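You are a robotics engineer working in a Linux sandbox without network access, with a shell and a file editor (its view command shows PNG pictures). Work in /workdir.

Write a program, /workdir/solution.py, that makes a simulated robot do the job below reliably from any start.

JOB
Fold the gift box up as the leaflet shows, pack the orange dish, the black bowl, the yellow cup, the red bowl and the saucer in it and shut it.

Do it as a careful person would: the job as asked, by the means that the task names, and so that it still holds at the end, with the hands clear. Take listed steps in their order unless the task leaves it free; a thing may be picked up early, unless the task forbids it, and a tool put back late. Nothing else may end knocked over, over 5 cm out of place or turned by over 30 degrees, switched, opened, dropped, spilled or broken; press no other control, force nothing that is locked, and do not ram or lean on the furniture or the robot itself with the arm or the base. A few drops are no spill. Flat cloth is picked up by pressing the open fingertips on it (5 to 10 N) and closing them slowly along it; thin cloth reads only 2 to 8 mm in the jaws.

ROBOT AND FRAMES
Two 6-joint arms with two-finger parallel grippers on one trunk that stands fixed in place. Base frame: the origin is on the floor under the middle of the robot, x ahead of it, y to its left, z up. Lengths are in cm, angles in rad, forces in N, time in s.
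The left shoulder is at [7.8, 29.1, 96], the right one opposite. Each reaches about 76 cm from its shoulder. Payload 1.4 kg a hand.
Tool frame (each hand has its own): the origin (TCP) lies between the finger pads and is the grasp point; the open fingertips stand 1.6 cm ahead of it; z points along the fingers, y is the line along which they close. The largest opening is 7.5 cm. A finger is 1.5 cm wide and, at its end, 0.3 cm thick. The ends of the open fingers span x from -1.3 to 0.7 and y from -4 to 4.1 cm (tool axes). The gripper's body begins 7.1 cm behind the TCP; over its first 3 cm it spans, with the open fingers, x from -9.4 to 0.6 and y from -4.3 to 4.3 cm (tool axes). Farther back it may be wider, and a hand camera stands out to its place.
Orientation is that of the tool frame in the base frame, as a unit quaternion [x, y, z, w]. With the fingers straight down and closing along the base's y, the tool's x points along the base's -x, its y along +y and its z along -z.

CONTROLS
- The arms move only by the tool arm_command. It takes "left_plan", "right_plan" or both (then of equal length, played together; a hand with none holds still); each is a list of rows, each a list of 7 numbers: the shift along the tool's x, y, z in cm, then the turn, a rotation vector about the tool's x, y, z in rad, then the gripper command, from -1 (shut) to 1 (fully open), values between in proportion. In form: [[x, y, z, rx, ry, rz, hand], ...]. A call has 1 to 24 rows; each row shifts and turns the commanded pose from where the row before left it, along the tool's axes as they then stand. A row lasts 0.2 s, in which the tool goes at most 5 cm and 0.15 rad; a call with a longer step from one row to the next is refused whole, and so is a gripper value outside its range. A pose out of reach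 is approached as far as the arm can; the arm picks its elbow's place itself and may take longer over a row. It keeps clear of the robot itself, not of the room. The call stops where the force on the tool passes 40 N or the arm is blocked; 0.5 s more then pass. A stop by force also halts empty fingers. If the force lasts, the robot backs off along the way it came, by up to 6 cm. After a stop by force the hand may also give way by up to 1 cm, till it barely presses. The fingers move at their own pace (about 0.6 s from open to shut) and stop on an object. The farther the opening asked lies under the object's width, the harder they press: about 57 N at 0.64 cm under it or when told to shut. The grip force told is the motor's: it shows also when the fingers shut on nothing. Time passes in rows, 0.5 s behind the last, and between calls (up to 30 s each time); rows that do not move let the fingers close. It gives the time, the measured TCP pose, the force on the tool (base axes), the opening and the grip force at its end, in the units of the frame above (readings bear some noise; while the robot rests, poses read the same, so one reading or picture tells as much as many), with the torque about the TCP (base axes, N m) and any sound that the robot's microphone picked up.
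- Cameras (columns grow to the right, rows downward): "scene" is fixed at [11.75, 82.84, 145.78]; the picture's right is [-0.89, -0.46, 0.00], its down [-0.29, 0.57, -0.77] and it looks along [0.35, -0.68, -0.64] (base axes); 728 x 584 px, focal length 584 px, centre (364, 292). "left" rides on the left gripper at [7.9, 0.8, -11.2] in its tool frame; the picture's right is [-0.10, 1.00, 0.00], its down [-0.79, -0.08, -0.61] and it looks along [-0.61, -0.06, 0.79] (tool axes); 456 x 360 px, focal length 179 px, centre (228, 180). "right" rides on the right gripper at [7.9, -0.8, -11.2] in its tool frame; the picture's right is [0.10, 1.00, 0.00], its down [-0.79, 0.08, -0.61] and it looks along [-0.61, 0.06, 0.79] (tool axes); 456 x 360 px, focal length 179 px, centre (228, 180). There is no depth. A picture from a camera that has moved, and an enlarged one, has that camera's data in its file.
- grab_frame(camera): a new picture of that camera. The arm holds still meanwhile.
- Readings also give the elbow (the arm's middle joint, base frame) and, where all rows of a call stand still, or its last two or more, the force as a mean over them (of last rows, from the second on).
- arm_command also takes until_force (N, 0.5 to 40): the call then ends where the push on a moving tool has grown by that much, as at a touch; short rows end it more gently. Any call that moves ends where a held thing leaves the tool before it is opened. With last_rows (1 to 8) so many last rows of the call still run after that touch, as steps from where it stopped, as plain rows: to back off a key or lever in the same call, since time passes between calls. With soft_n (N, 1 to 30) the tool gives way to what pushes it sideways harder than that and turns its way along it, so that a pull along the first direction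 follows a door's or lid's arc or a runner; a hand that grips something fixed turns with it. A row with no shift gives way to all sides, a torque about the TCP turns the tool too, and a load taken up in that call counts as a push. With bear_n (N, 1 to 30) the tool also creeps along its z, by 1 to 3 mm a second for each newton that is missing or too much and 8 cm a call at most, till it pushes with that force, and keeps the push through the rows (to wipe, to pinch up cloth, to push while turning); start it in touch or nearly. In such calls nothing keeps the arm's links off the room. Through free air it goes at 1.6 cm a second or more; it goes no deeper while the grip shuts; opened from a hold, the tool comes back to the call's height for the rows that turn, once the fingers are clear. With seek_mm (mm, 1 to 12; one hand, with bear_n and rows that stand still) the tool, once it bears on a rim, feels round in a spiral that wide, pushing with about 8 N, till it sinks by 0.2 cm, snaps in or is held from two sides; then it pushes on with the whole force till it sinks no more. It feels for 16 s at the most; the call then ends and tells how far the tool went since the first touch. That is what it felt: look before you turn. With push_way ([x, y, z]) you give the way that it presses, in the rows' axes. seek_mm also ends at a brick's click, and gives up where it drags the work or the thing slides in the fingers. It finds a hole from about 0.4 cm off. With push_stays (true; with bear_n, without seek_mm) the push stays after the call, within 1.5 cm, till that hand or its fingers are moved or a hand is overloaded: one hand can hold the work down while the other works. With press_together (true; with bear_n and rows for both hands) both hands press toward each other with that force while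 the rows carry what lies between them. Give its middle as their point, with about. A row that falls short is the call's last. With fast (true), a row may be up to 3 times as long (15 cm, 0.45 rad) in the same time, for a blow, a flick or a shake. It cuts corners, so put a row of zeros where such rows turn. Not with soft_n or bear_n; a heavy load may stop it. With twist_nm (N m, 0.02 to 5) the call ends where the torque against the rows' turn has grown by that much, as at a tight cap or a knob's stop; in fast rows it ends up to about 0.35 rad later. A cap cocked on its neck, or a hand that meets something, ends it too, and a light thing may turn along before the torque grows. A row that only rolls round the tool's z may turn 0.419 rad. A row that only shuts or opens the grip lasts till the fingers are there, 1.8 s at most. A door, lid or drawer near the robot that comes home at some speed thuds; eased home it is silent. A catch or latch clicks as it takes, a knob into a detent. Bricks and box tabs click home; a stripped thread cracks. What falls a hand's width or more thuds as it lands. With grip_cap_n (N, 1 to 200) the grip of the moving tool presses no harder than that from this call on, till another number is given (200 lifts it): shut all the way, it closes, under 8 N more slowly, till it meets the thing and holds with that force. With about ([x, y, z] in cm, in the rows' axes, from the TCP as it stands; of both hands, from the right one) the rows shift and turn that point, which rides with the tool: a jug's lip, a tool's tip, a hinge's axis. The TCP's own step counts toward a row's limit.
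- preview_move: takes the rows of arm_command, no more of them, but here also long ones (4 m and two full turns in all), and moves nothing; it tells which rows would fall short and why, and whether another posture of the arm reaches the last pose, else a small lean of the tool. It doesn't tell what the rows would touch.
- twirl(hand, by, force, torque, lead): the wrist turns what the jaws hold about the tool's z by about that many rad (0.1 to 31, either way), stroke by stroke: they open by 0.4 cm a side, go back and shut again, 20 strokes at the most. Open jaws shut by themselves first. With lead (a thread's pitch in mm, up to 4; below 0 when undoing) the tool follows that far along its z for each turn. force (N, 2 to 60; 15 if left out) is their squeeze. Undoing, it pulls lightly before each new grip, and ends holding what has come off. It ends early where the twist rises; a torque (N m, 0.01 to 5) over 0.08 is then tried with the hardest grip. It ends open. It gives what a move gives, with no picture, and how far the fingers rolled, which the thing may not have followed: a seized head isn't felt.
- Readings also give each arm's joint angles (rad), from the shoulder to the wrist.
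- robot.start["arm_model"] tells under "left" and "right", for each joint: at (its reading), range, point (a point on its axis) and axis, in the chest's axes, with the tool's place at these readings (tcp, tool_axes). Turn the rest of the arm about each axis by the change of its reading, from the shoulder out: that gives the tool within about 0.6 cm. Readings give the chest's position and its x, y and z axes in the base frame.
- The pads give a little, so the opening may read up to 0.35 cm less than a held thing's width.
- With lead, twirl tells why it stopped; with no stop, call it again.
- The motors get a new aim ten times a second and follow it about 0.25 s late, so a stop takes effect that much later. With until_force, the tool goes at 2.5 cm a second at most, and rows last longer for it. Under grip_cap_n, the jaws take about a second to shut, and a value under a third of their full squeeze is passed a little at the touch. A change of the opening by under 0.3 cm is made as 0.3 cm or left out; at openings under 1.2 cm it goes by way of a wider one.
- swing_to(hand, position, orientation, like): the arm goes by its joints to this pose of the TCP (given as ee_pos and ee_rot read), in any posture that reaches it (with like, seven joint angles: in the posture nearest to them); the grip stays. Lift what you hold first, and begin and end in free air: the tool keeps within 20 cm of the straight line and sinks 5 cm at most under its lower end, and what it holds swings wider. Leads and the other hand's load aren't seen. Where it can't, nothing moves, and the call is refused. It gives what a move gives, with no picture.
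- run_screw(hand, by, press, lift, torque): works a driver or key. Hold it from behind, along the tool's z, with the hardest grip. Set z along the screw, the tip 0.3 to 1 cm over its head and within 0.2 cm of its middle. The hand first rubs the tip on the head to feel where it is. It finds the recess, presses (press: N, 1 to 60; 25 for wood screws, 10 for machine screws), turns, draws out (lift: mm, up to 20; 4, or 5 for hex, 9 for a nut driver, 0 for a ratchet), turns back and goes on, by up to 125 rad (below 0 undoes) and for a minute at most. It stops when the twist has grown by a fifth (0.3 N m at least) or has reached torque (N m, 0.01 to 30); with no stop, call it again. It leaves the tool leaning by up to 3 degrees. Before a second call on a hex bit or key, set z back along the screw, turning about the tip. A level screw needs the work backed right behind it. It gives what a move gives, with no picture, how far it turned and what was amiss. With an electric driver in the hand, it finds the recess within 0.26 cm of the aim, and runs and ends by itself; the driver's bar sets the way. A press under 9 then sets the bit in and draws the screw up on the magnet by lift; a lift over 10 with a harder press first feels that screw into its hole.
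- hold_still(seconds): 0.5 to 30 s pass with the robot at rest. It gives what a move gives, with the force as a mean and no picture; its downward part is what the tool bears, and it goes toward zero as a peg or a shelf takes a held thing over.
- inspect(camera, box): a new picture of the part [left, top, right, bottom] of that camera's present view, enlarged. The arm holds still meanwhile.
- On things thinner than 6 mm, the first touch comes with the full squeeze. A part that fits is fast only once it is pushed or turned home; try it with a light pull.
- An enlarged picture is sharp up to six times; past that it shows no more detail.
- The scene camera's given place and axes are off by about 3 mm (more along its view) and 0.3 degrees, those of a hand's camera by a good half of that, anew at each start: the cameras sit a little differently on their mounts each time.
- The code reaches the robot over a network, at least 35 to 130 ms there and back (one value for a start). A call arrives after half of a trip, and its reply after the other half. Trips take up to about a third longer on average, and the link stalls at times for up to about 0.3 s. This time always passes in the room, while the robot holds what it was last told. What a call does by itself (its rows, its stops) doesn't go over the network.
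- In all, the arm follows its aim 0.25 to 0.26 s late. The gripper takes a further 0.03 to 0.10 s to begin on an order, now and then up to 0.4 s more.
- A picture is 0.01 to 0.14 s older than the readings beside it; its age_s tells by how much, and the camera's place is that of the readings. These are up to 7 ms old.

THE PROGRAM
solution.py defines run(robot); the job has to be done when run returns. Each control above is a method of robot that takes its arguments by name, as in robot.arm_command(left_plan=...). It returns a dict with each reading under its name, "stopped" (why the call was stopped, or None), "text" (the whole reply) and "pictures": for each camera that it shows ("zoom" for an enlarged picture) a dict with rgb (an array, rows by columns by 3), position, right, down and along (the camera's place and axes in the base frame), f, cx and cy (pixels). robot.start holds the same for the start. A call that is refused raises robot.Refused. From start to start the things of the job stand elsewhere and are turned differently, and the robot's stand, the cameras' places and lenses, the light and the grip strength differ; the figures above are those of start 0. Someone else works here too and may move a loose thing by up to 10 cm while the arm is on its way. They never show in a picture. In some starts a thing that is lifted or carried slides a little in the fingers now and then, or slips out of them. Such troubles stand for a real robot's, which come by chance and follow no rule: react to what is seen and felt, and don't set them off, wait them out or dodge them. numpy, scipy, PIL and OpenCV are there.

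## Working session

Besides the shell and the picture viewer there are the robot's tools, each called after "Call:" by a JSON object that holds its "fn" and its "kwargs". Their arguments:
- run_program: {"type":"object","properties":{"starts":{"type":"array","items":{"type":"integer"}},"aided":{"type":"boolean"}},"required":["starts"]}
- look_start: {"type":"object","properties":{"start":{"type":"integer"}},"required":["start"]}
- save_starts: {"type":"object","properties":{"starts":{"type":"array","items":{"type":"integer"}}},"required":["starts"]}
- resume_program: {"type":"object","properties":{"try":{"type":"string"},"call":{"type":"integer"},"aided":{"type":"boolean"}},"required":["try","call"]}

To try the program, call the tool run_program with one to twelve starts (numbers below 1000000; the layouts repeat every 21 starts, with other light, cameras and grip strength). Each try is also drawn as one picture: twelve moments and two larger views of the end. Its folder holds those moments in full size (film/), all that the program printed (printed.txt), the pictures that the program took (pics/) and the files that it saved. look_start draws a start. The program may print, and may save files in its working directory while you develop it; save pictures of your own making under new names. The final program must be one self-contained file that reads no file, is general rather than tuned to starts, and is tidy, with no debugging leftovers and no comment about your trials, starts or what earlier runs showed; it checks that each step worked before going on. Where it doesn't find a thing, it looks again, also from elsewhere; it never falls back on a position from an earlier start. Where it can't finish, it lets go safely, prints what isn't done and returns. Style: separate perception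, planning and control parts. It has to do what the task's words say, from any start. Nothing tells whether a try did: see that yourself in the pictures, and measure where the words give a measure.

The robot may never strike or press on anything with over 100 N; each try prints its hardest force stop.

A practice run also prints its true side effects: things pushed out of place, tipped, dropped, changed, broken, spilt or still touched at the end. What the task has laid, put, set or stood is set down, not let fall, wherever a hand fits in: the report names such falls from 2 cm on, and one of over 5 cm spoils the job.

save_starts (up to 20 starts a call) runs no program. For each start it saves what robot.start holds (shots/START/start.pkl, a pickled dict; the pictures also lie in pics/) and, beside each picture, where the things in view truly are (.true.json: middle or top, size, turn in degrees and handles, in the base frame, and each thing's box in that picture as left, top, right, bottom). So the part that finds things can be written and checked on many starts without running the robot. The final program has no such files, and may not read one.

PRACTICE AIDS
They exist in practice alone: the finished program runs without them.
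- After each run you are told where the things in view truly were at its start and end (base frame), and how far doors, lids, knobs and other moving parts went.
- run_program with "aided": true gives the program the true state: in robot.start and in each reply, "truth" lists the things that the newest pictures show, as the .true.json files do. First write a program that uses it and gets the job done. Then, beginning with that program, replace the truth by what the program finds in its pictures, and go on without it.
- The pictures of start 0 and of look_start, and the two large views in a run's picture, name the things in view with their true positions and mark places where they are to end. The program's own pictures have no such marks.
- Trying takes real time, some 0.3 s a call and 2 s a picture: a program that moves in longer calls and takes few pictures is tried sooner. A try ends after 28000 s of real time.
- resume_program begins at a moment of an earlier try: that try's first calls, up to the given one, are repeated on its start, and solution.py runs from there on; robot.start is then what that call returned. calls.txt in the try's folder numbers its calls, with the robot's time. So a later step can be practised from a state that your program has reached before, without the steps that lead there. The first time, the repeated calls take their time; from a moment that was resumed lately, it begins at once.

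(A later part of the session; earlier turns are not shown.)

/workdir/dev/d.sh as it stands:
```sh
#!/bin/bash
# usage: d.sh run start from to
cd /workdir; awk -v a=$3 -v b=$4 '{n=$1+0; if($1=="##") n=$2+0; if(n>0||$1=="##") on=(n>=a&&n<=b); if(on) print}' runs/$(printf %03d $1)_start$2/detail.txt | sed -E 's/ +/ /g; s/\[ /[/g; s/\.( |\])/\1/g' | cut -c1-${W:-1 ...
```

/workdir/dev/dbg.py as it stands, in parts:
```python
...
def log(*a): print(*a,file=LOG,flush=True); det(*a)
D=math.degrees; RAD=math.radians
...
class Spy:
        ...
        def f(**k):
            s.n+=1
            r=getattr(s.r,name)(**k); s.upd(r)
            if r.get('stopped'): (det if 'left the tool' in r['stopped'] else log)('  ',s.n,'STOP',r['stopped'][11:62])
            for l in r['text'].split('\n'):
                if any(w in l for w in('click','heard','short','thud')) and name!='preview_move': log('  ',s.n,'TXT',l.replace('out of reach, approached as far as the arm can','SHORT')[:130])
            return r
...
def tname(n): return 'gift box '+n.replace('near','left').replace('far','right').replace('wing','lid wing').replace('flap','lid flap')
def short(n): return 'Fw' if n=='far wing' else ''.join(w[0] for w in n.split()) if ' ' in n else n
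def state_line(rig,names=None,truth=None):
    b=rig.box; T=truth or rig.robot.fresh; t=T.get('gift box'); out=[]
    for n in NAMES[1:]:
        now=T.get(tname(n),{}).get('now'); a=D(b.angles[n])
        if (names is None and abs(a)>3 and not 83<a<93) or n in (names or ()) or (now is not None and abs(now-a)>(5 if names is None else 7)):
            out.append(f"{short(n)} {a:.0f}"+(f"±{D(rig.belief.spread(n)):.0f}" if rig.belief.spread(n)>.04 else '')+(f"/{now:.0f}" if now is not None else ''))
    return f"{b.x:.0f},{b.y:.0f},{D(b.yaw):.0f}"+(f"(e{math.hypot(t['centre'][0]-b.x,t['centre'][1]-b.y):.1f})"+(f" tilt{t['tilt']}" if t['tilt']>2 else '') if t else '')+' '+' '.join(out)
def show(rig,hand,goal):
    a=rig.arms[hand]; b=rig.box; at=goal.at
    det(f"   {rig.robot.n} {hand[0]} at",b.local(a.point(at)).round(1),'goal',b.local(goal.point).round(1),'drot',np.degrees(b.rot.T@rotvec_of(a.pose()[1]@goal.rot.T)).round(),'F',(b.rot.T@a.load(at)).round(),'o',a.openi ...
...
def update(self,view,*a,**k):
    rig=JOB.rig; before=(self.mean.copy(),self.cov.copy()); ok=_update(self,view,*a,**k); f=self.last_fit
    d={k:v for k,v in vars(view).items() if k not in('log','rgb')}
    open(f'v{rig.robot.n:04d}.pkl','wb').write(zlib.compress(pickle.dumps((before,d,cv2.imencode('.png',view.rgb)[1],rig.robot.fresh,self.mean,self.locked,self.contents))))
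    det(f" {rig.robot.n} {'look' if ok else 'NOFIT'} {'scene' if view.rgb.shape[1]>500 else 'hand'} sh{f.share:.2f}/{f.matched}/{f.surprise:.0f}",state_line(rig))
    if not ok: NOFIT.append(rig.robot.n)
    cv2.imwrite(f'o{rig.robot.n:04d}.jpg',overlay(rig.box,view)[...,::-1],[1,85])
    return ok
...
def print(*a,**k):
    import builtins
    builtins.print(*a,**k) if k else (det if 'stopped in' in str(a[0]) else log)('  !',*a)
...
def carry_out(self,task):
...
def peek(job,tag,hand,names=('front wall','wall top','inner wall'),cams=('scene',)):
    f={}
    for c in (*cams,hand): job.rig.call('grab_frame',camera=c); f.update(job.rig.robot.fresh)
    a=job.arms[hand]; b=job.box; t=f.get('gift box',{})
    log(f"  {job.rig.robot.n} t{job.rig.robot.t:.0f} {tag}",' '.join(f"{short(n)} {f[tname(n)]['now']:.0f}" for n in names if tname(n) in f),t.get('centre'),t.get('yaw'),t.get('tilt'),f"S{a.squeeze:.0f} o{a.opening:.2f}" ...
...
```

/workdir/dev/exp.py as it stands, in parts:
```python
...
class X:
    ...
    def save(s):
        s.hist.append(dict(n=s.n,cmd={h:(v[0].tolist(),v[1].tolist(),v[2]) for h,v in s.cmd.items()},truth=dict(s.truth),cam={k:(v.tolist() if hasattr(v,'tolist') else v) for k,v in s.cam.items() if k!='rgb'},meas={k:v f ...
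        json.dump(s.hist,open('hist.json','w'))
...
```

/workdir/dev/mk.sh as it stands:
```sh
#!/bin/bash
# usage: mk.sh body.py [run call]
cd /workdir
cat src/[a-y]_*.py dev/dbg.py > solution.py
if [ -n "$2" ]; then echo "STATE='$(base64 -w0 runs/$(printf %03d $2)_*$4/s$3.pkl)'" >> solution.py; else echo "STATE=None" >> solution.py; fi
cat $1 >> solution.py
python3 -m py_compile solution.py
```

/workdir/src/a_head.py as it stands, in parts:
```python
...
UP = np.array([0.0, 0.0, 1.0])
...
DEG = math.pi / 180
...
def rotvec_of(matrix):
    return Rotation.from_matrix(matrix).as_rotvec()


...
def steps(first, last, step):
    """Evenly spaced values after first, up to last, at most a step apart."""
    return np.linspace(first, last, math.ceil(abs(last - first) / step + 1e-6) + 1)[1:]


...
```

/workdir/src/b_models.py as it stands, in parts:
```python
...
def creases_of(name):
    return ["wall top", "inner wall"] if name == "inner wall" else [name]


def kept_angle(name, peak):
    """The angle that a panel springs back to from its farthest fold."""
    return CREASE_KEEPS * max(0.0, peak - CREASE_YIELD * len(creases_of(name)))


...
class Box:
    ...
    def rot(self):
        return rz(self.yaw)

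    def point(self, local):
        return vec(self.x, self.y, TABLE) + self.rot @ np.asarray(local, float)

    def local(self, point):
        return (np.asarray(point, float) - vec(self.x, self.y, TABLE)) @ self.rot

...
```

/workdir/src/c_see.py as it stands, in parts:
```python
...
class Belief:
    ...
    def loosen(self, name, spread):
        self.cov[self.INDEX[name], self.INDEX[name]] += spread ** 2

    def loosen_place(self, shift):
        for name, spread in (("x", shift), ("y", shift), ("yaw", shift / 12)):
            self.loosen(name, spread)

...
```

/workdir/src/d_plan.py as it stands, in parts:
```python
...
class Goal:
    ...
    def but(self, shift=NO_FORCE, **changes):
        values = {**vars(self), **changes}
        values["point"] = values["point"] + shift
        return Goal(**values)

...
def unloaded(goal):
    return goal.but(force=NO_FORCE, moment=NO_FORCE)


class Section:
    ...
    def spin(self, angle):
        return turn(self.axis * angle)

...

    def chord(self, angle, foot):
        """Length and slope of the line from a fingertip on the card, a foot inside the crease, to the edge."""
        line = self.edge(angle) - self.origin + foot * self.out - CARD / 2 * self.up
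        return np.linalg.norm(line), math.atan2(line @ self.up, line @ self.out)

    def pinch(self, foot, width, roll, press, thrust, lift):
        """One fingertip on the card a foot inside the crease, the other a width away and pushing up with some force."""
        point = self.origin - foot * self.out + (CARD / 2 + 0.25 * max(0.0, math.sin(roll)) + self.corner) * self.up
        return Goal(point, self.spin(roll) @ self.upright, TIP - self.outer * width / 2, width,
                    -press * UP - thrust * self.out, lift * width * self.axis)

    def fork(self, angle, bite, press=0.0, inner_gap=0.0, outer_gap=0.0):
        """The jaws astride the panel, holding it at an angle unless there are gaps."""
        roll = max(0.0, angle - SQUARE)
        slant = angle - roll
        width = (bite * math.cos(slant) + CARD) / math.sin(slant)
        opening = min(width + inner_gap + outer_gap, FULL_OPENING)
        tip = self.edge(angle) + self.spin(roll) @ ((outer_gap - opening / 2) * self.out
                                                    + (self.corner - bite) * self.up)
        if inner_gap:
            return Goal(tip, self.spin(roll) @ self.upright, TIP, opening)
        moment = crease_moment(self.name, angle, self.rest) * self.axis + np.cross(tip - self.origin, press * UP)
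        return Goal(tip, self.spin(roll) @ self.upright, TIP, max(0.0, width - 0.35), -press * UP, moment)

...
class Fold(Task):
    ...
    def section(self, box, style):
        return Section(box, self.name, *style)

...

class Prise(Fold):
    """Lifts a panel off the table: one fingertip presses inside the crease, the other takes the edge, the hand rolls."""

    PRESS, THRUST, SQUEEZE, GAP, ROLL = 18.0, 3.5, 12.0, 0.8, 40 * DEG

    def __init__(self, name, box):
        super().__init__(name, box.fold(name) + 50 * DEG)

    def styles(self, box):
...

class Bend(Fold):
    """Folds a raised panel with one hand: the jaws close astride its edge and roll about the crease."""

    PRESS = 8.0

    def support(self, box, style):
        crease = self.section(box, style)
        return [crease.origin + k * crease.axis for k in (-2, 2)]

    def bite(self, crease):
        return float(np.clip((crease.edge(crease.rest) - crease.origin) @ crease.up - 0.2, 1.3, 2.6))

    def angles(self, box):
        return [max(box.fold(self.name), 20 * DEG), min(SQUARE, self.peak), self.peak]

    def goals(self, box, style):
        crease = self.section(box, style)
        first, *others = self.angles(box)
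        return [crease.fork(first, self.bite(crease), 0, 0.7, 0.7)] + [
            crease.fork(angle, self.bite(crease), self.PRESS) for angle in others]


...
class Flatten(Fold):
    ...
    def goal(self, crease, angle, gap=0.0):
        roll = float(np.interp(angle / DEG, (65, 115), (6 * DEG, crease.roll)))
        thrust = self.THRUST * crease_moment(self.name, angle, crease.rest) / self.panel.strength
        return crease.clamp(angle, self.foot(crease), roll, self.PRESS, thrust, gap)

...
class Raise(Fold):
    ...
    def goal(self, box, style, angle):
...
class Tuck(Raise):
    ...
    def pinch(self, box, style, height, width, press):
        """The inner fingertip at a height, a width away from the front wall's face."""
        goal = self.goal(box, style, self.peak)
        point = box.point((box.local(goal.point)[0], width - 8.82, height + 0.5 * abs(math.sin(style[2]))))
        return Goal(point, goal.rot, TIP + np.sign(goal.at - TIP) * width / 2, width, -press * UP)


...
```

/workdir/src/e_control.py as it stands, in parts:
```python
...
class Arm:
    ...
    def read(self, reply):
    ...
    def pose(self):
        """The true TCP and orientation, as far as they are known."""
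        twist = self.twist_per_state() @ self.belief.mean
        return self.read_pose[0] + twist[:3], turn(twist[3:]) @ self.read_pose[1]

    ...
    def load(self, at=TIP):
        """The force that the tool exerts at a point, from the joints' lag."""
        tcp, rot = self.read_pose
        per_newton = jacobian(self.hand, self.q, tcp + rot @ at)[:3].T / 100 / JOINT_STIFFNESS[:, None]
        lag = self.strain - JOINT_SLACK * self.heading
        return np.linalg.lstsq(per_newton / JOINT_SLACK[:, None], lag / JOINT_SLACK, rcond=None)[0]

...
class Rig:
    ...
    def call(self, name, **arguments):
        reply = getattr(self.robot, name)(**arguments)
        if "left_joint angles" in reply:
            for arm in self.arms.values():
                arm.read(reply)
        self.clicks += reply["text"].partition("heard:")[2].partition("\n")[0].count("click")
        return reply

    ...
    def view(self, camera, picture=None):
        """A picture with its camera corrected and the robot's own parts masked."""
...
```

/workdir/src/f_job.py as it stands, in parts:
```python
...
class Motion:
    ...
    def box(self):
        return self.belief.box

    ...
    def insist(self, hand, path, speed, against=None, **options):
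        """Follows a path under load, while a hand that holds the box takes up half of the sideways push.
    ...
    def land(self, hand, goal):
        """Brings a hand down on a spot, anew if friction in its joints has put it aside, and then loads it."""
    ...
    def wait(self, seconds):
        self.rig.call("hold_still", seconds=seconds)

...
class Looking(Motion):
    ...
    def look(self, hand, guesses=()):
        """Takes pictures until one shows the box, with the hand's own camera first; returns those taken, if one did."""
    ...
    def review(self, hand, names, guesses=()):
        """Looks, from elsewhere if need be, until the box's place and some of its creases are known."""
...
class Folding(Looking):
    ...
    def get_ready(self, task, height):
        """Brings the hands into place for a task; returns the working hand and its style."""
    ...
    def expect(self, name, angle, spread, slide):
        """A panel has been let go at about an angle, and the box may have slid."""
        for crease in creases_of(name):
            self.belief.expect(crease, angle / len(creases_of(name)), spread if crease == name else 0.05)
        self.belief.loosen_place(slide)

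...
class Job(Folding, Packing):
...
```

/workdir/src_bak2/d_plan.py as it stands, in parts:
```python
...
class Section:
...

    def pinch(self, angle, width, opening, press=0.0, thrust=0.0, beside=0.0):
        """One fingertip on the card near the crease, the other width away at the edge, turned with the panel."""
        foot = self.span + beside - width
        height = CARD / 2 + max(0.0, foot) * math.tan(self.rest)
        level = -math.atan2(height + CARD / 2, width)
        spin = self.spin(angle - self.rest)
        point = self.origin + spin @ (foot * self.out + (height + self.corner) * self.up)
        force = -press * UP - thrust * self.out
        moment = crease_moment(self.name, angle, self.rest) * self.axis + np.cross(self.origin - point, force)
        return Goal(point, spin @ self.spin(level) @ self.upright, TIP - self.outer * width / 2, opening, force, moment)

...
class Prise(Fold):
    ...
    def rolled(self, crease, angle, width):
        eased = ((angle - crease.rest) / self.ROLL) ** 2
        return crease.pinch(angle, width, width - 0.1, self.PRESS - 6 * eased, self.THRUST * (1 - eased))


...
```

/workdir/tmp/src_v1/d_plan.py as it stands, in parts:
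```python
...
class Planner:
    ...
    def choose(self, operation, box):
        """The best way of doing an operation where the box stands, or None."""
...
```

```bash
cd /workdir; cat runs/065_start*/log.txt | sed -E 's/ +/ /g; s/\[ /[/g; s/\.( |\])/\1/g; s/, 74.[0-9]//' | cut -c1-150
```

```text
begin 40,-16,5(e0.2) ['orange dish', 'black bowl', 'yellow cup', 'red bowl', 'saucer']
far wing {'press': 13, 'thrust': 2, 'n': 4}
 10 t18 closed Fw 1 [40.0, -16.2] 5.0 0 S4 o5.90 [6.1 21.3 0.1] [5.7 21.6 0.3] [-3 0 -11]
 12 t19 a8 r3 w5.85 Fw 8 [40.0, -16.2] 5.0 0 S3 o5.88 [6.1 21.3 0.1] [5.9 21.6 0.3] [-2 0 -14]
 14 t21 a17 r9 w5.54 Fw 1 [40.0, -16.2] 5.0 0 S0 o5.54 [6.2 21.2 0.2] [6.2 21.6 0.3] [-1 0 -12]
 16 t25 held Fw 1 [40.0, -16.2] 5.0 0 S0 o5.54 [6.2 21.3 0.2] [6.2 21.6 0.3] [-1 0 -12]
0 Prise Fw l(0.4,-1.0,0.0,0.7) 27s 40,-16,6(e0.1) Fw 2±3/1 
near wing {'press': 10, 'thrust': 2, 'n': 4}
 27 t38 closed nw -0 [39.6, -16.2] 6.0 0 S6 o5.92 [-6.3 21.7 0.2] [-5.7 21.6 0.4] [4 -0 -11]
 29 t40 a8 r3 w5.85 nw 8 [39.6, -16.2] 6.0 0 S5 o5.88 [-6.3 21.6 0.3] [-5.9 21.6 0.4] [2 0 -10]
 31 t42 a17 r9 w5.54 nw 16 [39.6, -16.2] 6.0 0 S5 o5.70 [-6.5 21.6 0.3] [-6.2 21.6 0.4] [1 0 -9]
 33 t43 a25 r16 w5.23 nw 1 [39.8, -16.1] 5.0 0 S0 o5.17 [-6.7 21.6 0.3] [-6.4 21.6 0.5] [1 0 -9]
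 35 t47 held nw 1 [39.8, -16.1] 5.0 0 S0 o5.15 [-6.7 21.6 0.3] [-6.4 21.6 0.5] [1 0 -8]
18 Prise nw l(-0.4,1.0,0.2,0.7) 22s 40,-16,5(e0.1) nw 2±2/1 
far side {'press': 13, 'thrust': 2, 'n': 3}
 47 t66 closed fs 1 [39.8, -16.1] 5.0 0 S4 o6.32 [6.7 0.2 -0.1] [6.6 -0 0.3] [-3 0 -8]
 49 t68 a10 r6 w6.25 fs 10 [39.8, -16.1] 5.0 0 S2 o6.31 [6.8 0.2 -0.1] [6.8 -0 0.3] [-2 0 -9]
 51 t69 a21 r14 w5.94 fs 0 [39.6, -16.0] 5.0 0 S0 o5.87 [7 0.3 -0 ] [7 -0 0.4] [-2 0 -7]
 53 t73 held fs 0 [39.6, -16.0] 5.0 0 S0 o5.87 [7 0.3 -0 ] [7 -0 0.4] [-2 0 -7]
37 Prise fs r(0.0,1.0,0.0,0.7) 26s 39,-16,5(e0.1) fs -1/0 
near side {'press': 10, 'thrust': 2, 'n': 3}
 64 t90 closed ns 0 [39.0, -16.2] 4.0 0 S2 o6.26 [-7.2 -0 0.1] [-6.6 -0 0.3] [2 -0 -9]
 66 t92 a11 r6 w6.25 ns 0 [39.0, -16.2] 4.0 0 S0 o6.19 [-7.2 -0.1 0.1] [-6.8 -0 0.3] [2 0 -11]
 68 t95 held ns 0 [39.0, -16.2] 4.0 0 S0 o6.19 [-7.2 -0.1 0.1] [-6.8 -0 0.3] [1 0 -11]
55 Prise ns r(0.0,1.0,0.0,0.7) 22s 39,-16,4(e0.4) ns 2/0 
flap {'press': 13, 'thrust': 2, 'n': 4}
 78 t112 closed flap 1 [39.1, -16.0] 4.0 0 S6 o5.87 [-3.7 28.6 0.1] [-3.5 28.1 0.3] [-0 -3 -11]
 80 t114 a8 r3 w5.80 flap 9 [39.1, -16.0] 4.0 0 S4 o5.85 [-3.7 28.5 0.2] [-3.5 28.2 0.3] [-0 -2 -14]
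 82 t116 a17 r9 w5.49 flap 0 [39.2, -16.1] 4.0 0 S0 o5.51 [-3.6 28.6 0.2] [-3.5 28.5 0.3] [0 -1 -10]
 84 t119 held flap 0 [39.2, -16.1] 4.0 0 S0 o5.51 [-3.6 28.6 0.2] [-3.5 28.5 0.3] [0 -1 -10]
70 Prise flap l(-3.5,-1.0,0.0,0.7) 24s 39,-16,4(e0.5) flap 3±3/0 
end 86 t122 wall 113
```

```bash
cd /workdir; dev/d.sh 62 1 118 133 | grep -v 'look\|spot' | cut -c1-120; dev/d.sh 64 11 0 48 | grep -v look; dev/d.sh 62 1 33 44 | grep -v look; dev/d.sh 62 10 0 70 | grep -v look | head -40; cat runs/062_start10/log.txt | cut -c1-100 | head -20
```

```text
## 118 Park od r(0.0,0.0) None
 123 r at [-9.4 -31.4 0.9] goal [-9.1 -31.2 1.1] drot [-0 0 0] F [0 0 -0] o 7.48 0.1
 125 r at [-9.2 -31.4 1.6] goal [-9 -31.3 1.5] drot [0 0 -0] F [0 0 -1] o 7.5 0.0
 126 r at [-8.9 -31.2 1.5] goal [-9 -31.3 1.5] drot [0 -0 0] F [-0 -0 1] o 4.84 18.8
 131 r at [-0.3 -50 1.5] goal [-0.2 -49.9 1.8] drot [-0 0 0] F [0 0 -1] o 4.84 18.6
 132 r at [-0.5 -49.9 1.5] goal [-0.3 -50 1.5] drot [0 0 0] F [0 -0 -1] o 6.54 0.1
118 Park od r(0.0,0.0) 26s 46,6,-3(e0.2) iw 13±3/22 at [-0.7 -50.1 0 ] want [-0.2 -49.9] true [-0.2 -49.8 0.9] tilt 0 
## 0 Prise iw r(1.5,1.0,0.2,0.7) None
 6 r at [-1.3 -12.6 0.4] goal [-1.5 -12.6 0.4] drot [-0 -0 -0] F [-0 0 -3] o 7.5 0.1
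 7 r at [-1.1 -12.7 0.5] goal [-1.5 -12.6 0.4] drot [-0 -1 -0] F [-0 1 -16] o 7.5 0.0
 8 r at [-1.2 -13.1 0.4] goal [-1.5 -12.6 0.4] drot [-0 -1 -0] F [-0 1 -15] o 6.49 10.0
 10 r at [-1.1 -13.1 0.3] goal [-1.2 -13 0.5] drot [1 -0 -1] F [-0 4 -16] o 5.32 4.1
 11 r at [-1.4 -13.9 4.1] goal [-1.2 -13 4.4] drot [-1 0 -0] F [-0 2 2] o 7.49 0.2
0 Prise iw r(1.5,1.0,0.2,0.7) 36s 52,-9,19(e0.3) wt 5±3/12 iw 10±3/3 
near wing no way
cost 0.7
## 13 Prise Fw l(-3.2,-1.0,0.0,0.7) None
 19 l at [5.6 25.2 0.3] goal [5.7 25.3 0.3] drot [0 0 0] F [-0 1 -6] o 7.09 0.0
 20 l at [5.7 25.2 0.5] goal [5.7 25.3 0.3] drot [0 -0 1] F [-1 0 -19] o 7.07 0.0
 21 l at [6 25.1 0.4] goal [5.7 25.3 0.3] drot [-0 -0 0] F [-1 0 -20] o 6.29 13.2
 23 l at [6.1 24.9 0.3] goal [5.8 25.1 0.4] drot [-2 0 1] F [-5 -0 -15] o 5.0 0.1
 24 l at [6.1 25.7 3.9] goal [5.8 25.1 4.4] drot [1 -0 1] F [-0 -1 -1] o 7.46 0.1
13 Prise Fw l(-3.2,-1.0,0.0,0.7) 36s 52,-9,19(e0.2) Fw 11±3/10 
cost 0.8
## 25 Prise Fw l(-3.2,-1.0,0.0,0.6) None
 30 l at [5.7 25.2 0.2] goal [5.7 25.3 0.3] drot [-0 -0 -0] F [-0 -0 -1] o 7.15 0.1
 31 l at [5.8 25.2 0.5] goal [5.7 25.3 0.3] drot [0 -0 0] F [-2 1 -22] o 7.1 0.0
 32 l at [6.1 25 0.4] goal [5.7 25.3 0.3] drot [-1 -1 0] F [-1 0 -17] o 6.12 9.2
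 34 l at [6.2 24.9 0.3] goal [6 25 0.4] drot [-2 0 0] F [-5 -0 -14] o 4.94 0.0
 35 l at [6 25.6 4 ] goal [6 25 4.3] drot [1 -0 0] F [-1 -1 2] o 7.49 0.0
25 Prise Fw l(-3.2,-1.0,0.0,0.6) 28s 51,-9,20(e0.2) Fw 24/25 
cost 1.3
## 36 Prise flap l(0.0,-1.0,0.0,0.5) None
 41 l at [-0.1 28.2 0.3] goal [0 28.1 0.3] drot [0 0 0] F [-0 -1 -4] o 7.19 0.0
 42 l at [-0.1 28.1 0.4] goal [0 28.1 0.3] drot [0 0 0] F [-0 -1 -18] o 7.19 0.0
 43 l at [-0.1 28.3 0.4] goal [0 28.1 0.3] drot [0 1 0] F [-0 -1 -19] o 6.06 9.1
 45 l at [-0.4 28.7 0.4] goal [-0.1 28.3 0.4] drot [1 1 0] F [-0 -3 -19] o 5.18 7.8
 47 l at [0.2 29 4.2] goal [-0.1 28.3 4.4] drot [1 -1 -0] F [-1 -1 1] o 7.5 0.0
36 Prise flap l(0.0,-1.0,0.0,0.5) 34s 51,-9,20(e0.3) flap 20±3/20 
end 48 t134 wall 118
## 33 Prise ns l(5.8,1.0,0.2,0.6) None
 38 l at [-7.7 5.9 0.4] goal [-7.7 5.8 0.4] drot [-1 0 1] F [2 0 -16] o 6.45 0.0
 39 l at [-8.7 6 0.3] goal [-8.3 5.8 0.4] drot [1 1 1] F [4 -0 -21] o 5.03 6.0
 40 l at [-8.9 6 0.3] goal [-8.6 5.8 0.5] drot [0 1 0] F [4 -0 -21] o 4.81 12.3
 41 l at [-9.1 6.1 0.4] goal [-8.5 5.8 0.6] drot [0 1 0] F [2 -0 -14] o 4.79 10.3
 42 l at [-9.1 6.2 0.4] goal [-8.4 5.8 0.7] drot [0 1 1] F [3 -1 -7] o 4.74 8.0
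 44 l at [-8.7 6 4.4] goal [-8.5 5.8 4.6] drot [-0 0 1] F [1 -0 4] o 6.13 0.1
33 Prise ns l(5.8,1.0,0.2,0.6) 26s 45,8,-3(e0.2) ns 15/15 
## 0 Prise fs r(0.0,1.0,0.0,0.7) None
 6 r at [7.7 0.1 0 ] goal [7.7 0 0.3] drot [0 -0 0] F [-3 -0 -18] o 6.48 0.1
 7 r at [8.5 0.2 -0.1] goal [8.3 0 0 ] drot [0 -0 0] F [-4 -0 -20] o 4.93 5.6
 8 r at [8.6 0.2 -0.1] goal [8.6 0 0 ] drot [0 1 0] F [-4 -0 -21] o 4.79 14.4
 9 r at [8.5 0.3 -0 ] goal [8.5 0 0.2] drot [1 0 1] F [-2 -0 -16] o 4.78 16.2
 10 r at [8.6 0.4 0.2] goal [8.4 0 0.3] drot [1 -0 1] F [-2 -0 -9] o 4.67 11.1
 12 STOP stopped in row 2 (right hand): the held thing left the tool; the commanded pose is now the measured one
 13 r at [7.7 -0.4 3.2] goal [8.5 0 4.2] drot [-1 2 0] F [0 1 1] o 6.19 0.1
0 Prise fs r(0.0,1.0,0.0,0.7) 36s 40,-16,4(e0.1) fs 19±2/20 
## 14 Bend fs r(0.0,1.0,0.0) None
 18 r at [10.7 0.1 0.1] goal [10.7 0 0.4] drot [0 -0 -0] F [0 -0 -7] o 4.39 0.0
 19 r at [6.6 0.2 3.6] goal [6.7 0 3.6] drot [1 1 0] F [1 -0 -8] o 0.19 55.9
 21 r at [10.5 -0.1 7.6] goal [10.4 -0 7.7] drot [-0 0 -0] F [0 -0 -4] o 3.38 0.1
14 Bend fs r(0.0,1.0,0.0) 50s 40,-16,4(e0.2) fs 63/63 
## 22 Prise iw r(1.5,1.0,0.2,0.7) None
 26 r at [-1.8 -14 0.3] goal [-1.5 -14 0.4] drot [-1 0 0] F [-0 2 -13] o 6.27 0.0
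 27 r at [-1.8 -14.7 0.2] goal [-1.5 -14.6 0.3] drot [-1 0 -0] F [-0 4 -17] o 4.73 6.1
 28 r at [-1.7 -15 0.3] goal [-1.5 -14.9 0.3] drot [-1 0 -0] F [-0 4 -18] o 4.47 10.7
 29 r at [-1.8 -14.5 0.4] goal [-1.5 -14.8 0.4] drot [1 -0 0] F [-0 2 -12] o 4.47 9.9
 30 r at [-1.9 -14.3 0.4] goal [-1.5 -14.6 0.5] drot [1 0 0] F [0 -1 -10] o 4.47 9.8
 32 r at [-1.3 -15 4.6] goal [-1.5 -14.8 4.4] drot [-1 -0 0] F [0 0 -1] o 5.9 0.2
22 Prise iw r(1.5,1.0,0.2,0.7) 34s 39,-16,5(e0.2) iw 8±3/15 
## 38 Prise ns r(0.0,-1.0,0.0,0.7) None
 44 r at [-7.8 0.1 0.2] goal [-7.7 0 0.3] drot [0 0 0] F [2 -0 -15] o 6.48 0.0
 45 r at [-8.8 -0.2 0.1] goal [-8.3 0 0.2] drot [-0 0 -0] F [4 -0 -20] o 4.98 4.0
 46 r at [-9 -0.2 0.1] goal [-8.6 0 0.2] drot [-1 1 -0] F [4 -0 -21] o 4.95 21.6
 47 r at [-9.4 -0.3 0.3] goal [-8.5 0 0.4] drot [-1 1 -0] F [2 1 -16] o 4.71 16.4
 48 r at [-9.4 -0.4 0.7] goal [-8.4 0 0.5] drot [-2 2 0] F [0 1 -12] o 4.64 12.2
 50 r at [-8.4 -0.2 3.7] goal [-8.5 0 4.4] drot [-1 0 0] F [-0 1 3] o 6.19 0.0
38 Prise ns r(0.0,-1.0,0.0,0.7) 28s 39,-17,4(e0.2) ns 22±2/19 
## 51 Carry fs r(0.0,1.0,0.0) None
 55 r at [9.5 0.1 2.1] goal [9.8 -0 2 ] drot [0 0 -0] F [0 -0 -6] o 1.38 4.7
 56 r at [8.5 0 1.7] goal [8.2 0 2.7] drot [0 -1 0] F [-1 0 -4] o 0.2 55.8
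 57 r at [7.4 7.6 1.9] goal [7.6 8 2.7] drot [-0 1 0] F [-0 1 1] o 0.2 55.4
 58 r at [10.3 -0.1 7.4] goal [10.2 0 7.6] drot [-0 0 -0] F [0 -0 -3] o 4.01 0.1
51 Carry fs r(0.0,1.0,0.0) 16s 38,-9,-0(e0.2) fs 62/63 
## 59 Bend ns r(0.0,-1.0,0.0) None
 65 r at [-10.7 0.2 0.2] goal [-10.6 -0 0.4] drot [0 0 0] F [-1 -0 -6] o 4.42 0.3
 66 r at [-6.9 0 3.8] goal [-6.8 -0 3.6] drot [-0 -0 1] F [-0 0 -8] o 0.2 56.2
 68 r at [-10.1 -0.2 8 ] goal [-10.4 -0 7.7] drot [0 -0 0] F [-1 1 0] o 3.37 0.0
begin 40,-16,5(e0.2)  ['orange dish', 'black bowl', 'yellow cup', 'red bowl', 'saucer']
0 Prise fs r(0.0,1.0,0.0,0.7) 36s 40,-16,4(e0.1) fs 19±2/20  
14 Bend fs r(0.0,1.0,0.0) 50s 40,-16,4(e0.2) fs 63/63  
22 Prise iw r(1.5,1.0,0.2,0.7) 34s 39,-16,5(e0.2) iw 8±3/15  
38 Prise ns r(0.0,-1.0,0.0,0.7) 28s 39,-17,4(e0.2) ns 22±2/19  
51 Carry fs r(0.0,1.0,0.0) 16s 38,-9,-0(e0.2) fs 62/63  
59 Bend ns r(0.0,-1.0,0.0) 25s 38,-8,0(e0.5) ns 64/64  
69 Flatten ns l(0.0,1.0,0.3,0.5) 31s 38,-9,1(e0.2) ns 77/79  
80 Flatten ns l(5.8,1.0,0.2,0.5) 20s 38,-8,1(e0.3) ns 79/82  
88 Flatten fs r(0.0,1.0,0.0,0.5) 30s 35,-9,0(e0.2) fs 69/69  nofit[100]
101 Carry ns l(0.0,1.0,0.0) 23s 37,-8,1(e0.1) ns 80/82  
111 Flatten fs l(-5.8,-1.0,0.0,0.6) 22s 37,-8,1(e0.2) fs 79/83  
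119 Swing nfe r(0.7,1.0,1.4) 43s 37,-8,1(e0.2) nfe 90/86  
138 Swing ffe r(-0.7,1.0,-1.2) 32s 37,-8,1(e0.2) ffe 93/86  
   160 STOP stopped in row 16 (right hand): the force on the tool passed its limit at 40 N (the read
  ! flatten the near side: stopped in row 16 (right hand): the force on the tool passed its limit at
151 Flatten ns r(0.0,-1.0,-0.3,0.5) 26s 39,-7,2(e0.5) ns 78/82 ffe 93/85  
162 Flatten fs r(5.8,1.0,0.0,0.5) 25s 37,-8,0(e0.3) fs 83/83  
172 Swing nbe r(-0.7,-1.0,-1.6) 37s 36,-8,0(e0.2) nbe 84/85  
189 Carry ns r(0.0,-1.0,0.0) 14s 41,-7,-4(e0.5) ns 48/47  
```

```bash
cd /workdir; python3 - <<'E'
p='src/d_plan.py'; s=open(p).read(); old=open('src_bak2/d_plan.py').read()
def part(s,a,b): i=s.index(a); return i,s.index(b,i)
i,j=part(s,"    def chord(self","    def fork(self"); k,l=part(old,"    def pinch(self, angle, width","    def fork(self")
s=s[:i]+old[k:l]+s[j:]
i,j=part(s,"class Prise(Fold):","class Bend(Fold):"); k,l=part(old,"class Prise(Fold):","class Bend(Fold):")
s=s[:i]+old[k:l]+s[j:]
open(p,'w').write(s)
E
cat > tmp/x3.py <<'E'
VAR={}
def lk(self,tag,hand,names):
    a=self.arms[hand]; show(self.rig,hand,a.goal); r0=a.pose()[1]; p0=self.box.local(a.point(a.goal.at))
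    self.belief.loosen_place(0.2)
    ok=self.belief.update(self.rig.view(hand)); show(self.rig,hand,a.goal); b=self.box; f=self.rig.robot.fresh
    log(f"  {self.rig.robot.n} {tag} {ok}",' '.join(f"{f[tname(n)]['now']:.0f}" for n in names if tname(n) in f),f"S{a.squeeze:.0f} o{a.opening:.2f}",'p',p0.round(1),b.local(a.point(a.goal.at)).round(1),'g',b.local(a.goal.point).round(1),'dr',np.degrees(b.rot.T@rotvec_of(r0@a.goal.rot.T)).round(),np.degrees(b.rot.T@rotvec_of(a.pose()[1]@a.goal.rot.T)).round(),(b.rot.T@a.load(a.goal.at)).round(),self.rig.devs[hand].split(']')[1])
def prise(self, task):
    hand, style = self.get_ready(task, 4)
    arm, crease = self.arms[hand], task.section(self.box, style)
    names=creases_of(task.name)
    landing, peak = task.landing(crease, 1.0), crease.rest + crease.roll
    self.land(hand, landing)
    lk(self,'landed',hand,names)
    crease = task.section(self.box, style)
    self.insist(hand,[task.landing(crease,1.0)],4,dwell=1)
    lk(self,'again',hand,names)
    width, angle = crease.span - 0.15, crease.rest + 3 * DEG
    path = [task.landing(crease, gap) for gap in (0.7, 0.35, 0.0)]
    path += [path[-1].but(opening=width-1.0)]
    self.insist(hand, path, 4, grip_cap_n=VAR['cap'],dwell=4)
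    lk(self,'closed',hand,names)
    for last in (crease.rest+20*DEG,peak):
        self.insist(hand, [task.rolled(crease, a, width).but(opening=width-1.2) for a in steps(angle,last,2*DEG)], 4)
        angle=last
        peek(self,f'a{D(angle):.0f}',hand,names,()); log('       ',self.rig.devs[hand])
    self.wait(3); peek(self,'held',hand,names,())
    rest = max(crease.rest, kept_angle(task.name, angle))
    path = [crease.pinch(a, width, arm.grip, 10) for a in steps(angle, rest + 5 * DEG, 4 * DEG)]
    path += [path[-1].but(opening=width + gap, force=-6 * UP) for gap in (0.3, 0.6, 1.0, 1.5)]
    self.insist(hand, path + [unloaded(path[-1]).but(4 * UP)], 6)
    self.expect(task.name, 0.8 * rest, 10 * DEG, 0.4)
    self.review(hand, [task.name])
Job.SKILLS[Prise]=prise
def main(job):
    for name,cap in [('far wing',15),('near wing',15),('far side',15),('near side',15),('flap',15)]:
        VAR.update(cap=cap)
        task=Prise(name,job.box)
        c=job.planner.choose(task,job.box)
        if c==math.inf: log(name,'no way'); continue
        job.carry_out(task)
E
dev/mk.sh tmp/x3.py; cat > dev/l.sh <<'E'
#!/bin/bash
# usage: l.sh run [start]
cd /workdir; cat runs/$(printf %03d $1)_start${2:-*}/log.txt | sed -E 's/ +/ /g; s/\[ /[/g; s/\.( |\])/\1/g; s/, 74.[0-9]//; s/-0( |\])/0\1/g; s/\.0([,)])/\1/g' | cut -c1-${W:-170}
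E
chmod +x dev/l.sh
```

```text
(no output)
```

Call:
{"fn": "run_program", "kwargs": {"starts": [10], "aided": true}}

```text
start 10: the program ran to its end; ended at 171 s after 101 calls; force stops 0; side effects: none; picture: runs/066_start10/film.png
truly, at the start (base frame, cm): gift box middle [40.1, -16.2, 74.1], turned 5.0 degrees; orange dish middle [41.8, -42.2, 74.9], turned -41.0 degrees; gift box inside top [40.1, -16.0, 74.3], turned 5.0 degrees; black bowl middle [30.1, -39.9, 75.0], turned -173.0 degrees; yellow cup middle [54.6, -53.0, 75.1], turned 9.0 degrees; red bowl middle [59.4, 13.5, 75.0], turned -95.0 degrees; saucer middle [48.7, 35.3, 74.8], turned -85.0 degrees; gift box lid flap middle [37.4, 15.9, 74.1], turned to 0.0 degrees (shut 90.0, open 0.0); gift box left front ear middle [30.4, -28.3, 74.1], turned to -0.0 degrees (shut 90.0, open 0.0); gift box left lid wing middle [28.6, 5.2, 74.1], turned to 0.0 degrees (shut 90.0, open 0.0); gift box lid middle [38.3, 5.7, 74.1], turned to 0.0 degrees (shut 90.0, open 0.0); gift box inner wall middle [41.5, -33.1, 74.1], turned to -0.0 degrees (shut 90.0, open 0.0); gift box right lid wing middle [47.9, 6.8, 74.1], turned to 0.0 degrees (shut 90.0, open 0.0); gift box wall top middle [41.3, -30.3, 74.1], turned to -0.0 degrees (shut 90.0, open 0.0); gift box front wall middle [41.0, -27.4, 74.1], turned to -0.0 degrees (shut 90.0, open 0.0)
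truly, at the end (base frame, cm): gift box middle [39.1, -16.0, 74.2], turned 5.0 degrees; orange dish middle [41.8, -42.2, 74.9], turned -41.0 degrees; gift box inside top [39.1, -15.8, 74.3], turned 5.0 degrees; black bowl middle [30.1, -39.9, 75.0], turned -173.0 degrees; yellow cup middle [54.6, -53.0, 75.1], turned 9.0 degrees; red bowl middle [59.4, 13.5, 75.0], turned -95.0 degrees; saucer middle [48.7, 35.3, 74.8], turned -85.0 degrees; gift box lid flap middle [36.4, 16.0, 74.9], turned to 20.0 degrees (shut 90.0, open 0.0); gift box lid middle [37.2, 5.9, 74.1], turned to 0.0 degrees (shut 90.0, open 0.0); gift box right lid wing middle [46.9, 7.1, 74.3], turned to 3.1 degrees (shut 90.0, open 0.0); gift box left lid wing middle [27.7, 5.4, 74.8], turned to 19.0 degrees (shut 90.0, open 0.0); gift box back wall middle [38.2, -4.8, 74.2], turned to -0.0 degrees (shut 90.0, open 0.0); gift box right back ear middle [48.7, -3.9, 75.0], turned to 0.1 degrees (shut 90.0, open 0.0); gift box left back ear middle [27.6, -5.7, 74.9], turned to 0.2 degrees (shut 90.0, open 0.0); gift box left front ear middle [29.6, -28.1, 74.9], turned to 0.1 degrees (shut 90.0, open 0.0); gift box inner wall middle [40.6, -32.9, 74.2], turned to 0.0 degrees (shut 90.0, open 0.0)
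truly, parts that move: gift box lid flap turns from 90 (shut) to 0 (open) degrees: 0 at the start, 0 to 41.5 on the way, 20 at the end; gift box left front ear turns from 90 (shut) to 0 (open) degrees: -0 at the start, -0 to 0.1 on the way, 0.1 at the end; gift box left lid wing turns from 90 (shut) to 0 (open) degrees: 0 at the start, 0 to 41.6 on the way, 19 at the end; gift box lid turns from 90 (shut) to 0 (open) degrees: 0 at the start, 0 to 0.1 on the way, 0 at the end; gift box inner wall turns from 90 (shut) to 0 (open) degrees: -0 at the start, -0 to -0 on the way, 0 at the end; gift box right lid wing turns from 90 (shut) to 0 (open) degrees: 0 at the start, 0 to 3.1 on the way, 3.1 at the end; gift box wall top turns from 90 (shut) to 0 (open) degrees: -0 at the start, -0 to -0 on the way, 0 at the end; gift box front wall turns from 90 (shut) to 0 (open) degrees: -0 at the start, -0 to 0.2 on the way, 0.2 at the end
```

```bash
cd /workdir; dev/l.sh 66
```

```text
begin 40,-16,5(e0.2) ['orange dish', 'black bowl', 'yellow cup', 'red bowl', 'saucer']
 9 landed True 0 S0 o5.58 p [7.5 23.1 0.1] [7.3 23.4 0.2] g [7.1 23.7 0.3] dr [-1 -1 0] [-1 0 0] [-2 0 -17] 8.0 0.17 W21
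 11 again True 0 S0 o5.58 p [7.4 23.5 0.3] [7.3 23.5 0.3] g [7.1 23.4 0.3] dr [0 0 0] [0 0 0] [-2 0 -18] 7.6 0.15 W18
 13 closed True 0 S12 o4.30 p [8.2 23.4 0.3] [7.7 23.5 0.3] g [7.3 23.5 0.3] dr [1 -1 0] [1 -1 0] [-4 0 -21] 8.4 0.20 W20
 15 t27 a20 Fw 3 [40.2, -16.1] 4.0 0 S0 o2.98 [7.1 23.4 0.3] [7.3 23.5 0.3] [-3 0 -15]
 l dev [-5.9 2.2 -5.2] 8.2 0.24 W14
 17 t30 a42 Fw 3 [40.2, -16.1] 4.0 0 S0 o2.98 [7.2 23.3 0.3] [7.2 23.5 0.4] [0 0 -11]
 l dev [-3.9 2.1 -4.3] 6.2 0.18 W9
 19 t34 held Fw 3 [40.2, -16.1] 4.0 0 S0 o2.98 [7.2 23.4 0.3] [7.2 23.5 0.4] [-1 0 -10]
0 Prise Fw l(-1.4,-1,0,0.7) 37s 40,-16,5(e0.1) Fw 5±3/3 
 29 landed True 0 S0 o5.58 p [-7.3 25 0.3] [-7.2 25.2 0.3] g [-7.1 25.3 0.3] dr [0 0 0] [0 0 0] [2 0 -17] 4.1 0.10 W22
 31 again True 0 S0 o5.58 p [-7.3 25.2 0.3] [-7.2 25.3 0.3] g [-7.2 25.3 0.3] dr [0 0 0] [0 0 0] [2 0 -17] 4.4 0.11 W20
 33 closed True 0 S10 o4.13 p [-8.2 25.6 0.3] [-7.8 25.3 0.3] g [-7.4 25.1 0.3] dr [0 1 0] [0 1 0] [4 0 -18] 2.3 0.03 W15
 35 t57 a20 nw 20 [39.8, -16.0] 6.0 0 S13 o4.05 [-7.8 25.3 0.3] [-7.3 25.1 0.4] [3 0 -18]
 l dev [1.5 0.3 -3.2] 3.5 0.05 W18
 37 t60 a42 nw 42 [39.8, -16.0] 6.0 0 S14 o3.93 [-7.8 25.3 0.4] [-7.2 25.1 0.4] [0 0 -11]
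 l dev [1.8 -0.2 -3.8] 4.2 0.10 W15
 39 t63 held nw 42 [39.8, -16.0] 6.0 0 S15 o3.93 [-7.8 25.3 0.4] [-7.2 25.1 0.4] [0 0 -12]
21 Prise nw l(3.2,1,0,0.7) 29s 40,-16,6(e0.4) nw 21±3/19 
 49 landed True 0 S0 o6.48 p [7.7 0.1 0 ] [7.4 0.1 -0.1] g [7.5 0 0.3] dr [0 0 0] [0 0 0] [-3 0 -19] 7.7 0.16 W21
 51 again True 0 S0 o6.48 p [7.4 0 0 ] [7.4 0.1 0 ] g [7.7 0.1 0.3] dr [0 1 0] [0 1 0] [-2 0 -18] 7.3 0.15 W19
 53 closed True 0 S11 o4.85 p [8.5 0.1 0 ] [8.1 0.1 0 ] g [7.9 0.1 0.3] dr [0 0 0] [0 0 0] [-4 0 -19] 8.3 0.21 W19
 55 t91 a20 fs 20 [40.3, -16.0] 6.0 0 S15 o4.78 [7.9 0.4 -0.1] [7.9 0.1 0.3] [-3 0 -15]
 r dev [-7.1 -2.1 -5 ] 8.9 0.26 W15
 57 t94 a42 fs 42 [40.3, -16.0] 6.0 0 S10 o4.69 [8.1 0.4 0.2] [7.8 0.1 0.4] [-3 0 -8]
 r dev [-5.3 -2.1 -4.6] 7.3 0.23 W10
 59 t98 held fs 42 [40.3, -16.0] 6.0 0 S10 o4.69 [8 0.5 0.2] [7.8 0.1 0.4] [-2 0 -9]
41 Prise fs r(0,1,0,0.7) 35s 40,-16,5(e0.1) fs 20±2/19 
 70 landed True 0 S0 o6.48 p [-8 0 0.1] [-7.9 -0.3 0.2] g [-7.7 -0.2 0.3] dr [0 1 0] [-1 0 0] [3 0 -21] 5.2 0.18 W20
 72 again True 0 S0 o6.48 p [-7.8 -0.3 0.2] [-7.9 -0.3 0.1] g [-7.8 0 0.3] dr [-1 0 0] [-1 0 0] [4 2 -26] 4.2 0.14 W25
 74 closed True 0 S12 o5.03 p [-8.8 -0.4 0.1] [-8.1 -0.4 0.1] g [-7.8 0 0.3] dr [-1 1 0] [-1 1 0] [4 1 -20] 2.8 0.10 W17
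 76 t126 a20 ns 20 [39, -16.3] 5.0 0 S10 o4.88 [-8.4 -0.6 0.1] [-7.7 0 0.3] [3 1 -17]
 r dev [1.8 -0.9 -2.5] 3.2 0.09 W21
 78 t129 a42 ns 42 [39, -16.3] 5.0 0 S16 o4.66 [-8.6 -0.6 0.2] [-7.6 0 0.4] [0 1 -12]
 r dev [2.2 -0.2 -3.6] 4.2 0.11 W16
 80 t133 held ns 42 [39, -16.3] 5.0 0 S15 o4.66 [-8.6 -0.6 0.2] [-7.6 0 0.4] [0 1 -12]
61 Prise ns r(0,1,0,0.7) 35s 39,-16,5(e0.6) ns 17±2/16 
 89 landed True 0 S0 o5.68 p [0 29.7 0.2] [0 29.6 0.3] g [0 29.6 0.3] dr [0 0 0] [0 0 0] [0 -2 -16] 4.6 0.11 W20
 91 again True 0 S0 o5.68 p [0 29.7 0.3] [0 29.7 0.3] g [0 29.5 0.3] dr [0 0 0] [0 0 0] [0 -1 -14] 3.4 0.08 W16
 93 closed True 0 S10 o4.18 p [-0.1 30.4 0.3] [0 30.1 0.3] g [0.1 29.8 0.3] dr [1 0 0] [1 0 0] [0 -3 -16] 2.9 0.05 W16
 95 t161 a20 flap 20 [39.2, -15.9] 5.0 0 S11 o4.08 [0.1 30.1 0.3] [0.1 29.8 0.4] [0 -3 -16]
 l dev [-0.4 -0.8 -3.5] 3.6 0.03 W19
 97 t164 a42 flap 41 [39.2, -15.9] 5.0 0 S12 o3.94 [0.3 30 0.4] [0.1 29.7 0.4] [0 -1 -11]
 l dev [0.3 -1.2 -3.8] 4.0 0.08 W13
 99 t168 held flap 42 [39.2, -15.9] 5.0 0 S11 o3.93 [0.3 30 0.4] [0.1 29.7 0.4] [0 -1 -11]
82 Prise flap l(0,-1,0,0.7) 35s 39,-16,5(e0.6) flap 21±3/20 
end 101 t171 wall 175
```

```bash
cd /workdir; ls runs/066_start10/pics | head -30 | tr '\n' ' '; python3 - <<'E'
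from PIL import Image
import glob
fs=[glob.glob(f'/workdir/runs/066_start10/pics/{n:03d}_*left*.png') for n in (11,13,15,31,33,35)]
print(fs)
ims=[Image.open(f[0]).crop((150,150,330,290)).resize((540,420),Image.LANCZOS) for f in fs if f]
S=Image.new('RGB',(1620,840))
for i,im in enumerate(ims): S.paste(im,(540*(i%3),420*(i//3)))
S.save('/workdir/tmp/a.png')
E
```

```text
000_left.json 000_left.png 000_right.json 000_right.png 000_scene.json 000_scene.png 004_left.json 004_left.png 011_left.json 011_left.png 014_left.json 014_left.png 017_left.json 017_left.png 019_left.json 019_left.png 022_left.json 022_left.png 024_left.json 024_left.png 027_left.json 027_left.png 029_left.json 029_left.png 036_left.json 036_left.png 038_left.json 038_left.png 041_left.json 041_left.png [['/workdir/runs/066_start10/pics/011_left.png'], [], [], [], [], []]
```

```bash
cd /workdir; python3 - <<'E'
from PIL import Image
import glob
fs=[f'/workdir/runs/066_start10/pics/{n:03d}_left.png' for n in (14,17,19,38,41,43)]
ims=[Image.open(f).crop((130,150,330,290)).resize((500,350),Image.LANCZOS) for f in fs if glob.glob(f)]
S=Image.new('RGB',(1500,700))
for i,im in enumerate(ims): S.paste(im,(500*(i%3),350*(i//3)))
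S.save('/workdir/tmp/a.png')
E
```

```text
(no output)
```

View /workdir/tmp/a.png

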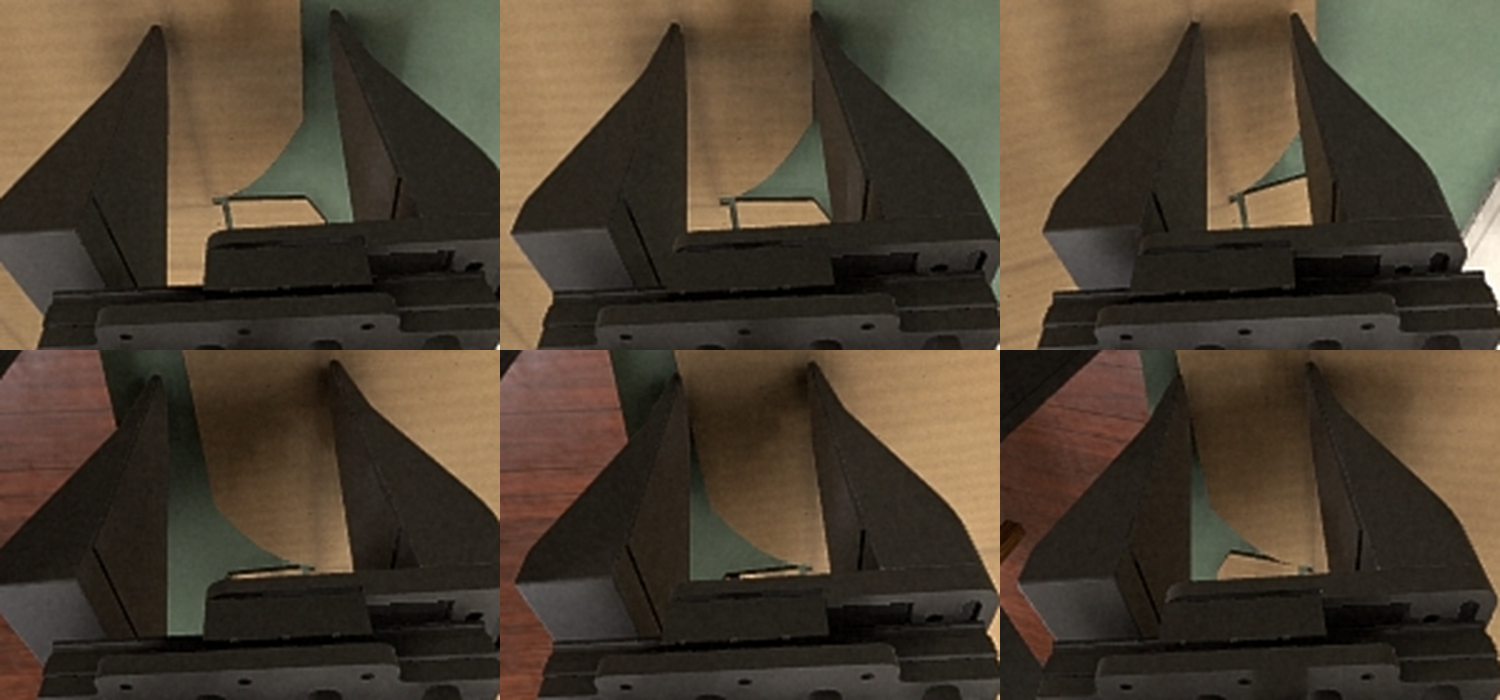

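```bash
cd /workdir; cat > tmp/x3.py <<'E'
def trial(self,task,hand,style,bias,cap,thrust,press):
    task.PRESS=press; task.THRUST=thrust
    arm, crease = self.arms[hand], task.section(self.box, style)
    crease.rest=0.0
    names=creases_of(task.name); b=self.box
    def tilted(g,t): return g.but(rot=crease.spin(-t*DEG)@g.rot)
    def tilt(): return D(rotvec_of(arm.pose()[1]@crease.upright.T)@crease.axis)
    self.land(hand, tilted(task.landing(crease, 1.0),bias))
    t0=tilt()
    width = crease.span - 0.15
    path = [task.landing(crease, gap) for gap in (0.7, 0.35, 0.0)]
    last=path[-1]; path += [last.but(opening=width-0.9)]
    self.insist(hand, [tilted(g,bias) for g in path], 4, grip_cap_n=cap,dwell=4)
    t1=tilt(); s1,o1=arm.squeeze,arm.opening; x1=(arm.point(last.at)-last.point)@crease.out
    self.insist(hand, [tilted(task.rolled(crease, a, width),bias*(1-a/(14*DEG))).but(opening=width-1.2) for a in steps(0,14*DEG,2*DEG)], 4)
    s2,o2=arm.squeeze,arm.opening
    self.wait(6); s3,o3=arm.squeeze,arm.opening
    log(f"{self.rig.robot.n} {short(task.name)} b{bias} c{cap} t{thrust} p{press}: tilt {t0:.1f} {t1:.1f} x{x1:.1f} S{s1:.0f} o{o1:.2f} | S{s2:.0f} o{o2:.2f} | S{s3:.0f} o{o3:.2f}")
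    path = [last.but(opening=width + gap, force=-6 * UP) for gap in (0.3, 0.6, 1.0, 1.5)]
    self.insist(hand, path + [unloaded(path[-1]).but(4 * UP)], 6)
    self.belief.loosen_place(0.4); self.belief.loosen(task.name,.03); self.look(hand)
def main(job):
    for name in ('far wing','near wing'):
        task=Prise(name,job.box); job.planner.choose(task,job.box)
        hand,style=job.get_ready(task,4)
        for v in [(0,15,4,19),(2,15,4,19),(4,15,4,19),(2,10,4,19),(2,15,0,19),(2,12,2,14),(4,12,2,14),(0,10,0,19),(0,15,4,19)]:
            trial(job,task,hand,style,*v)
        job.rig.call('grab_frame',camera=hand); log(state_line(job.rig,[name]))
E
dev/mk.sh tmp/x3.py
```

```text
(no output)
```

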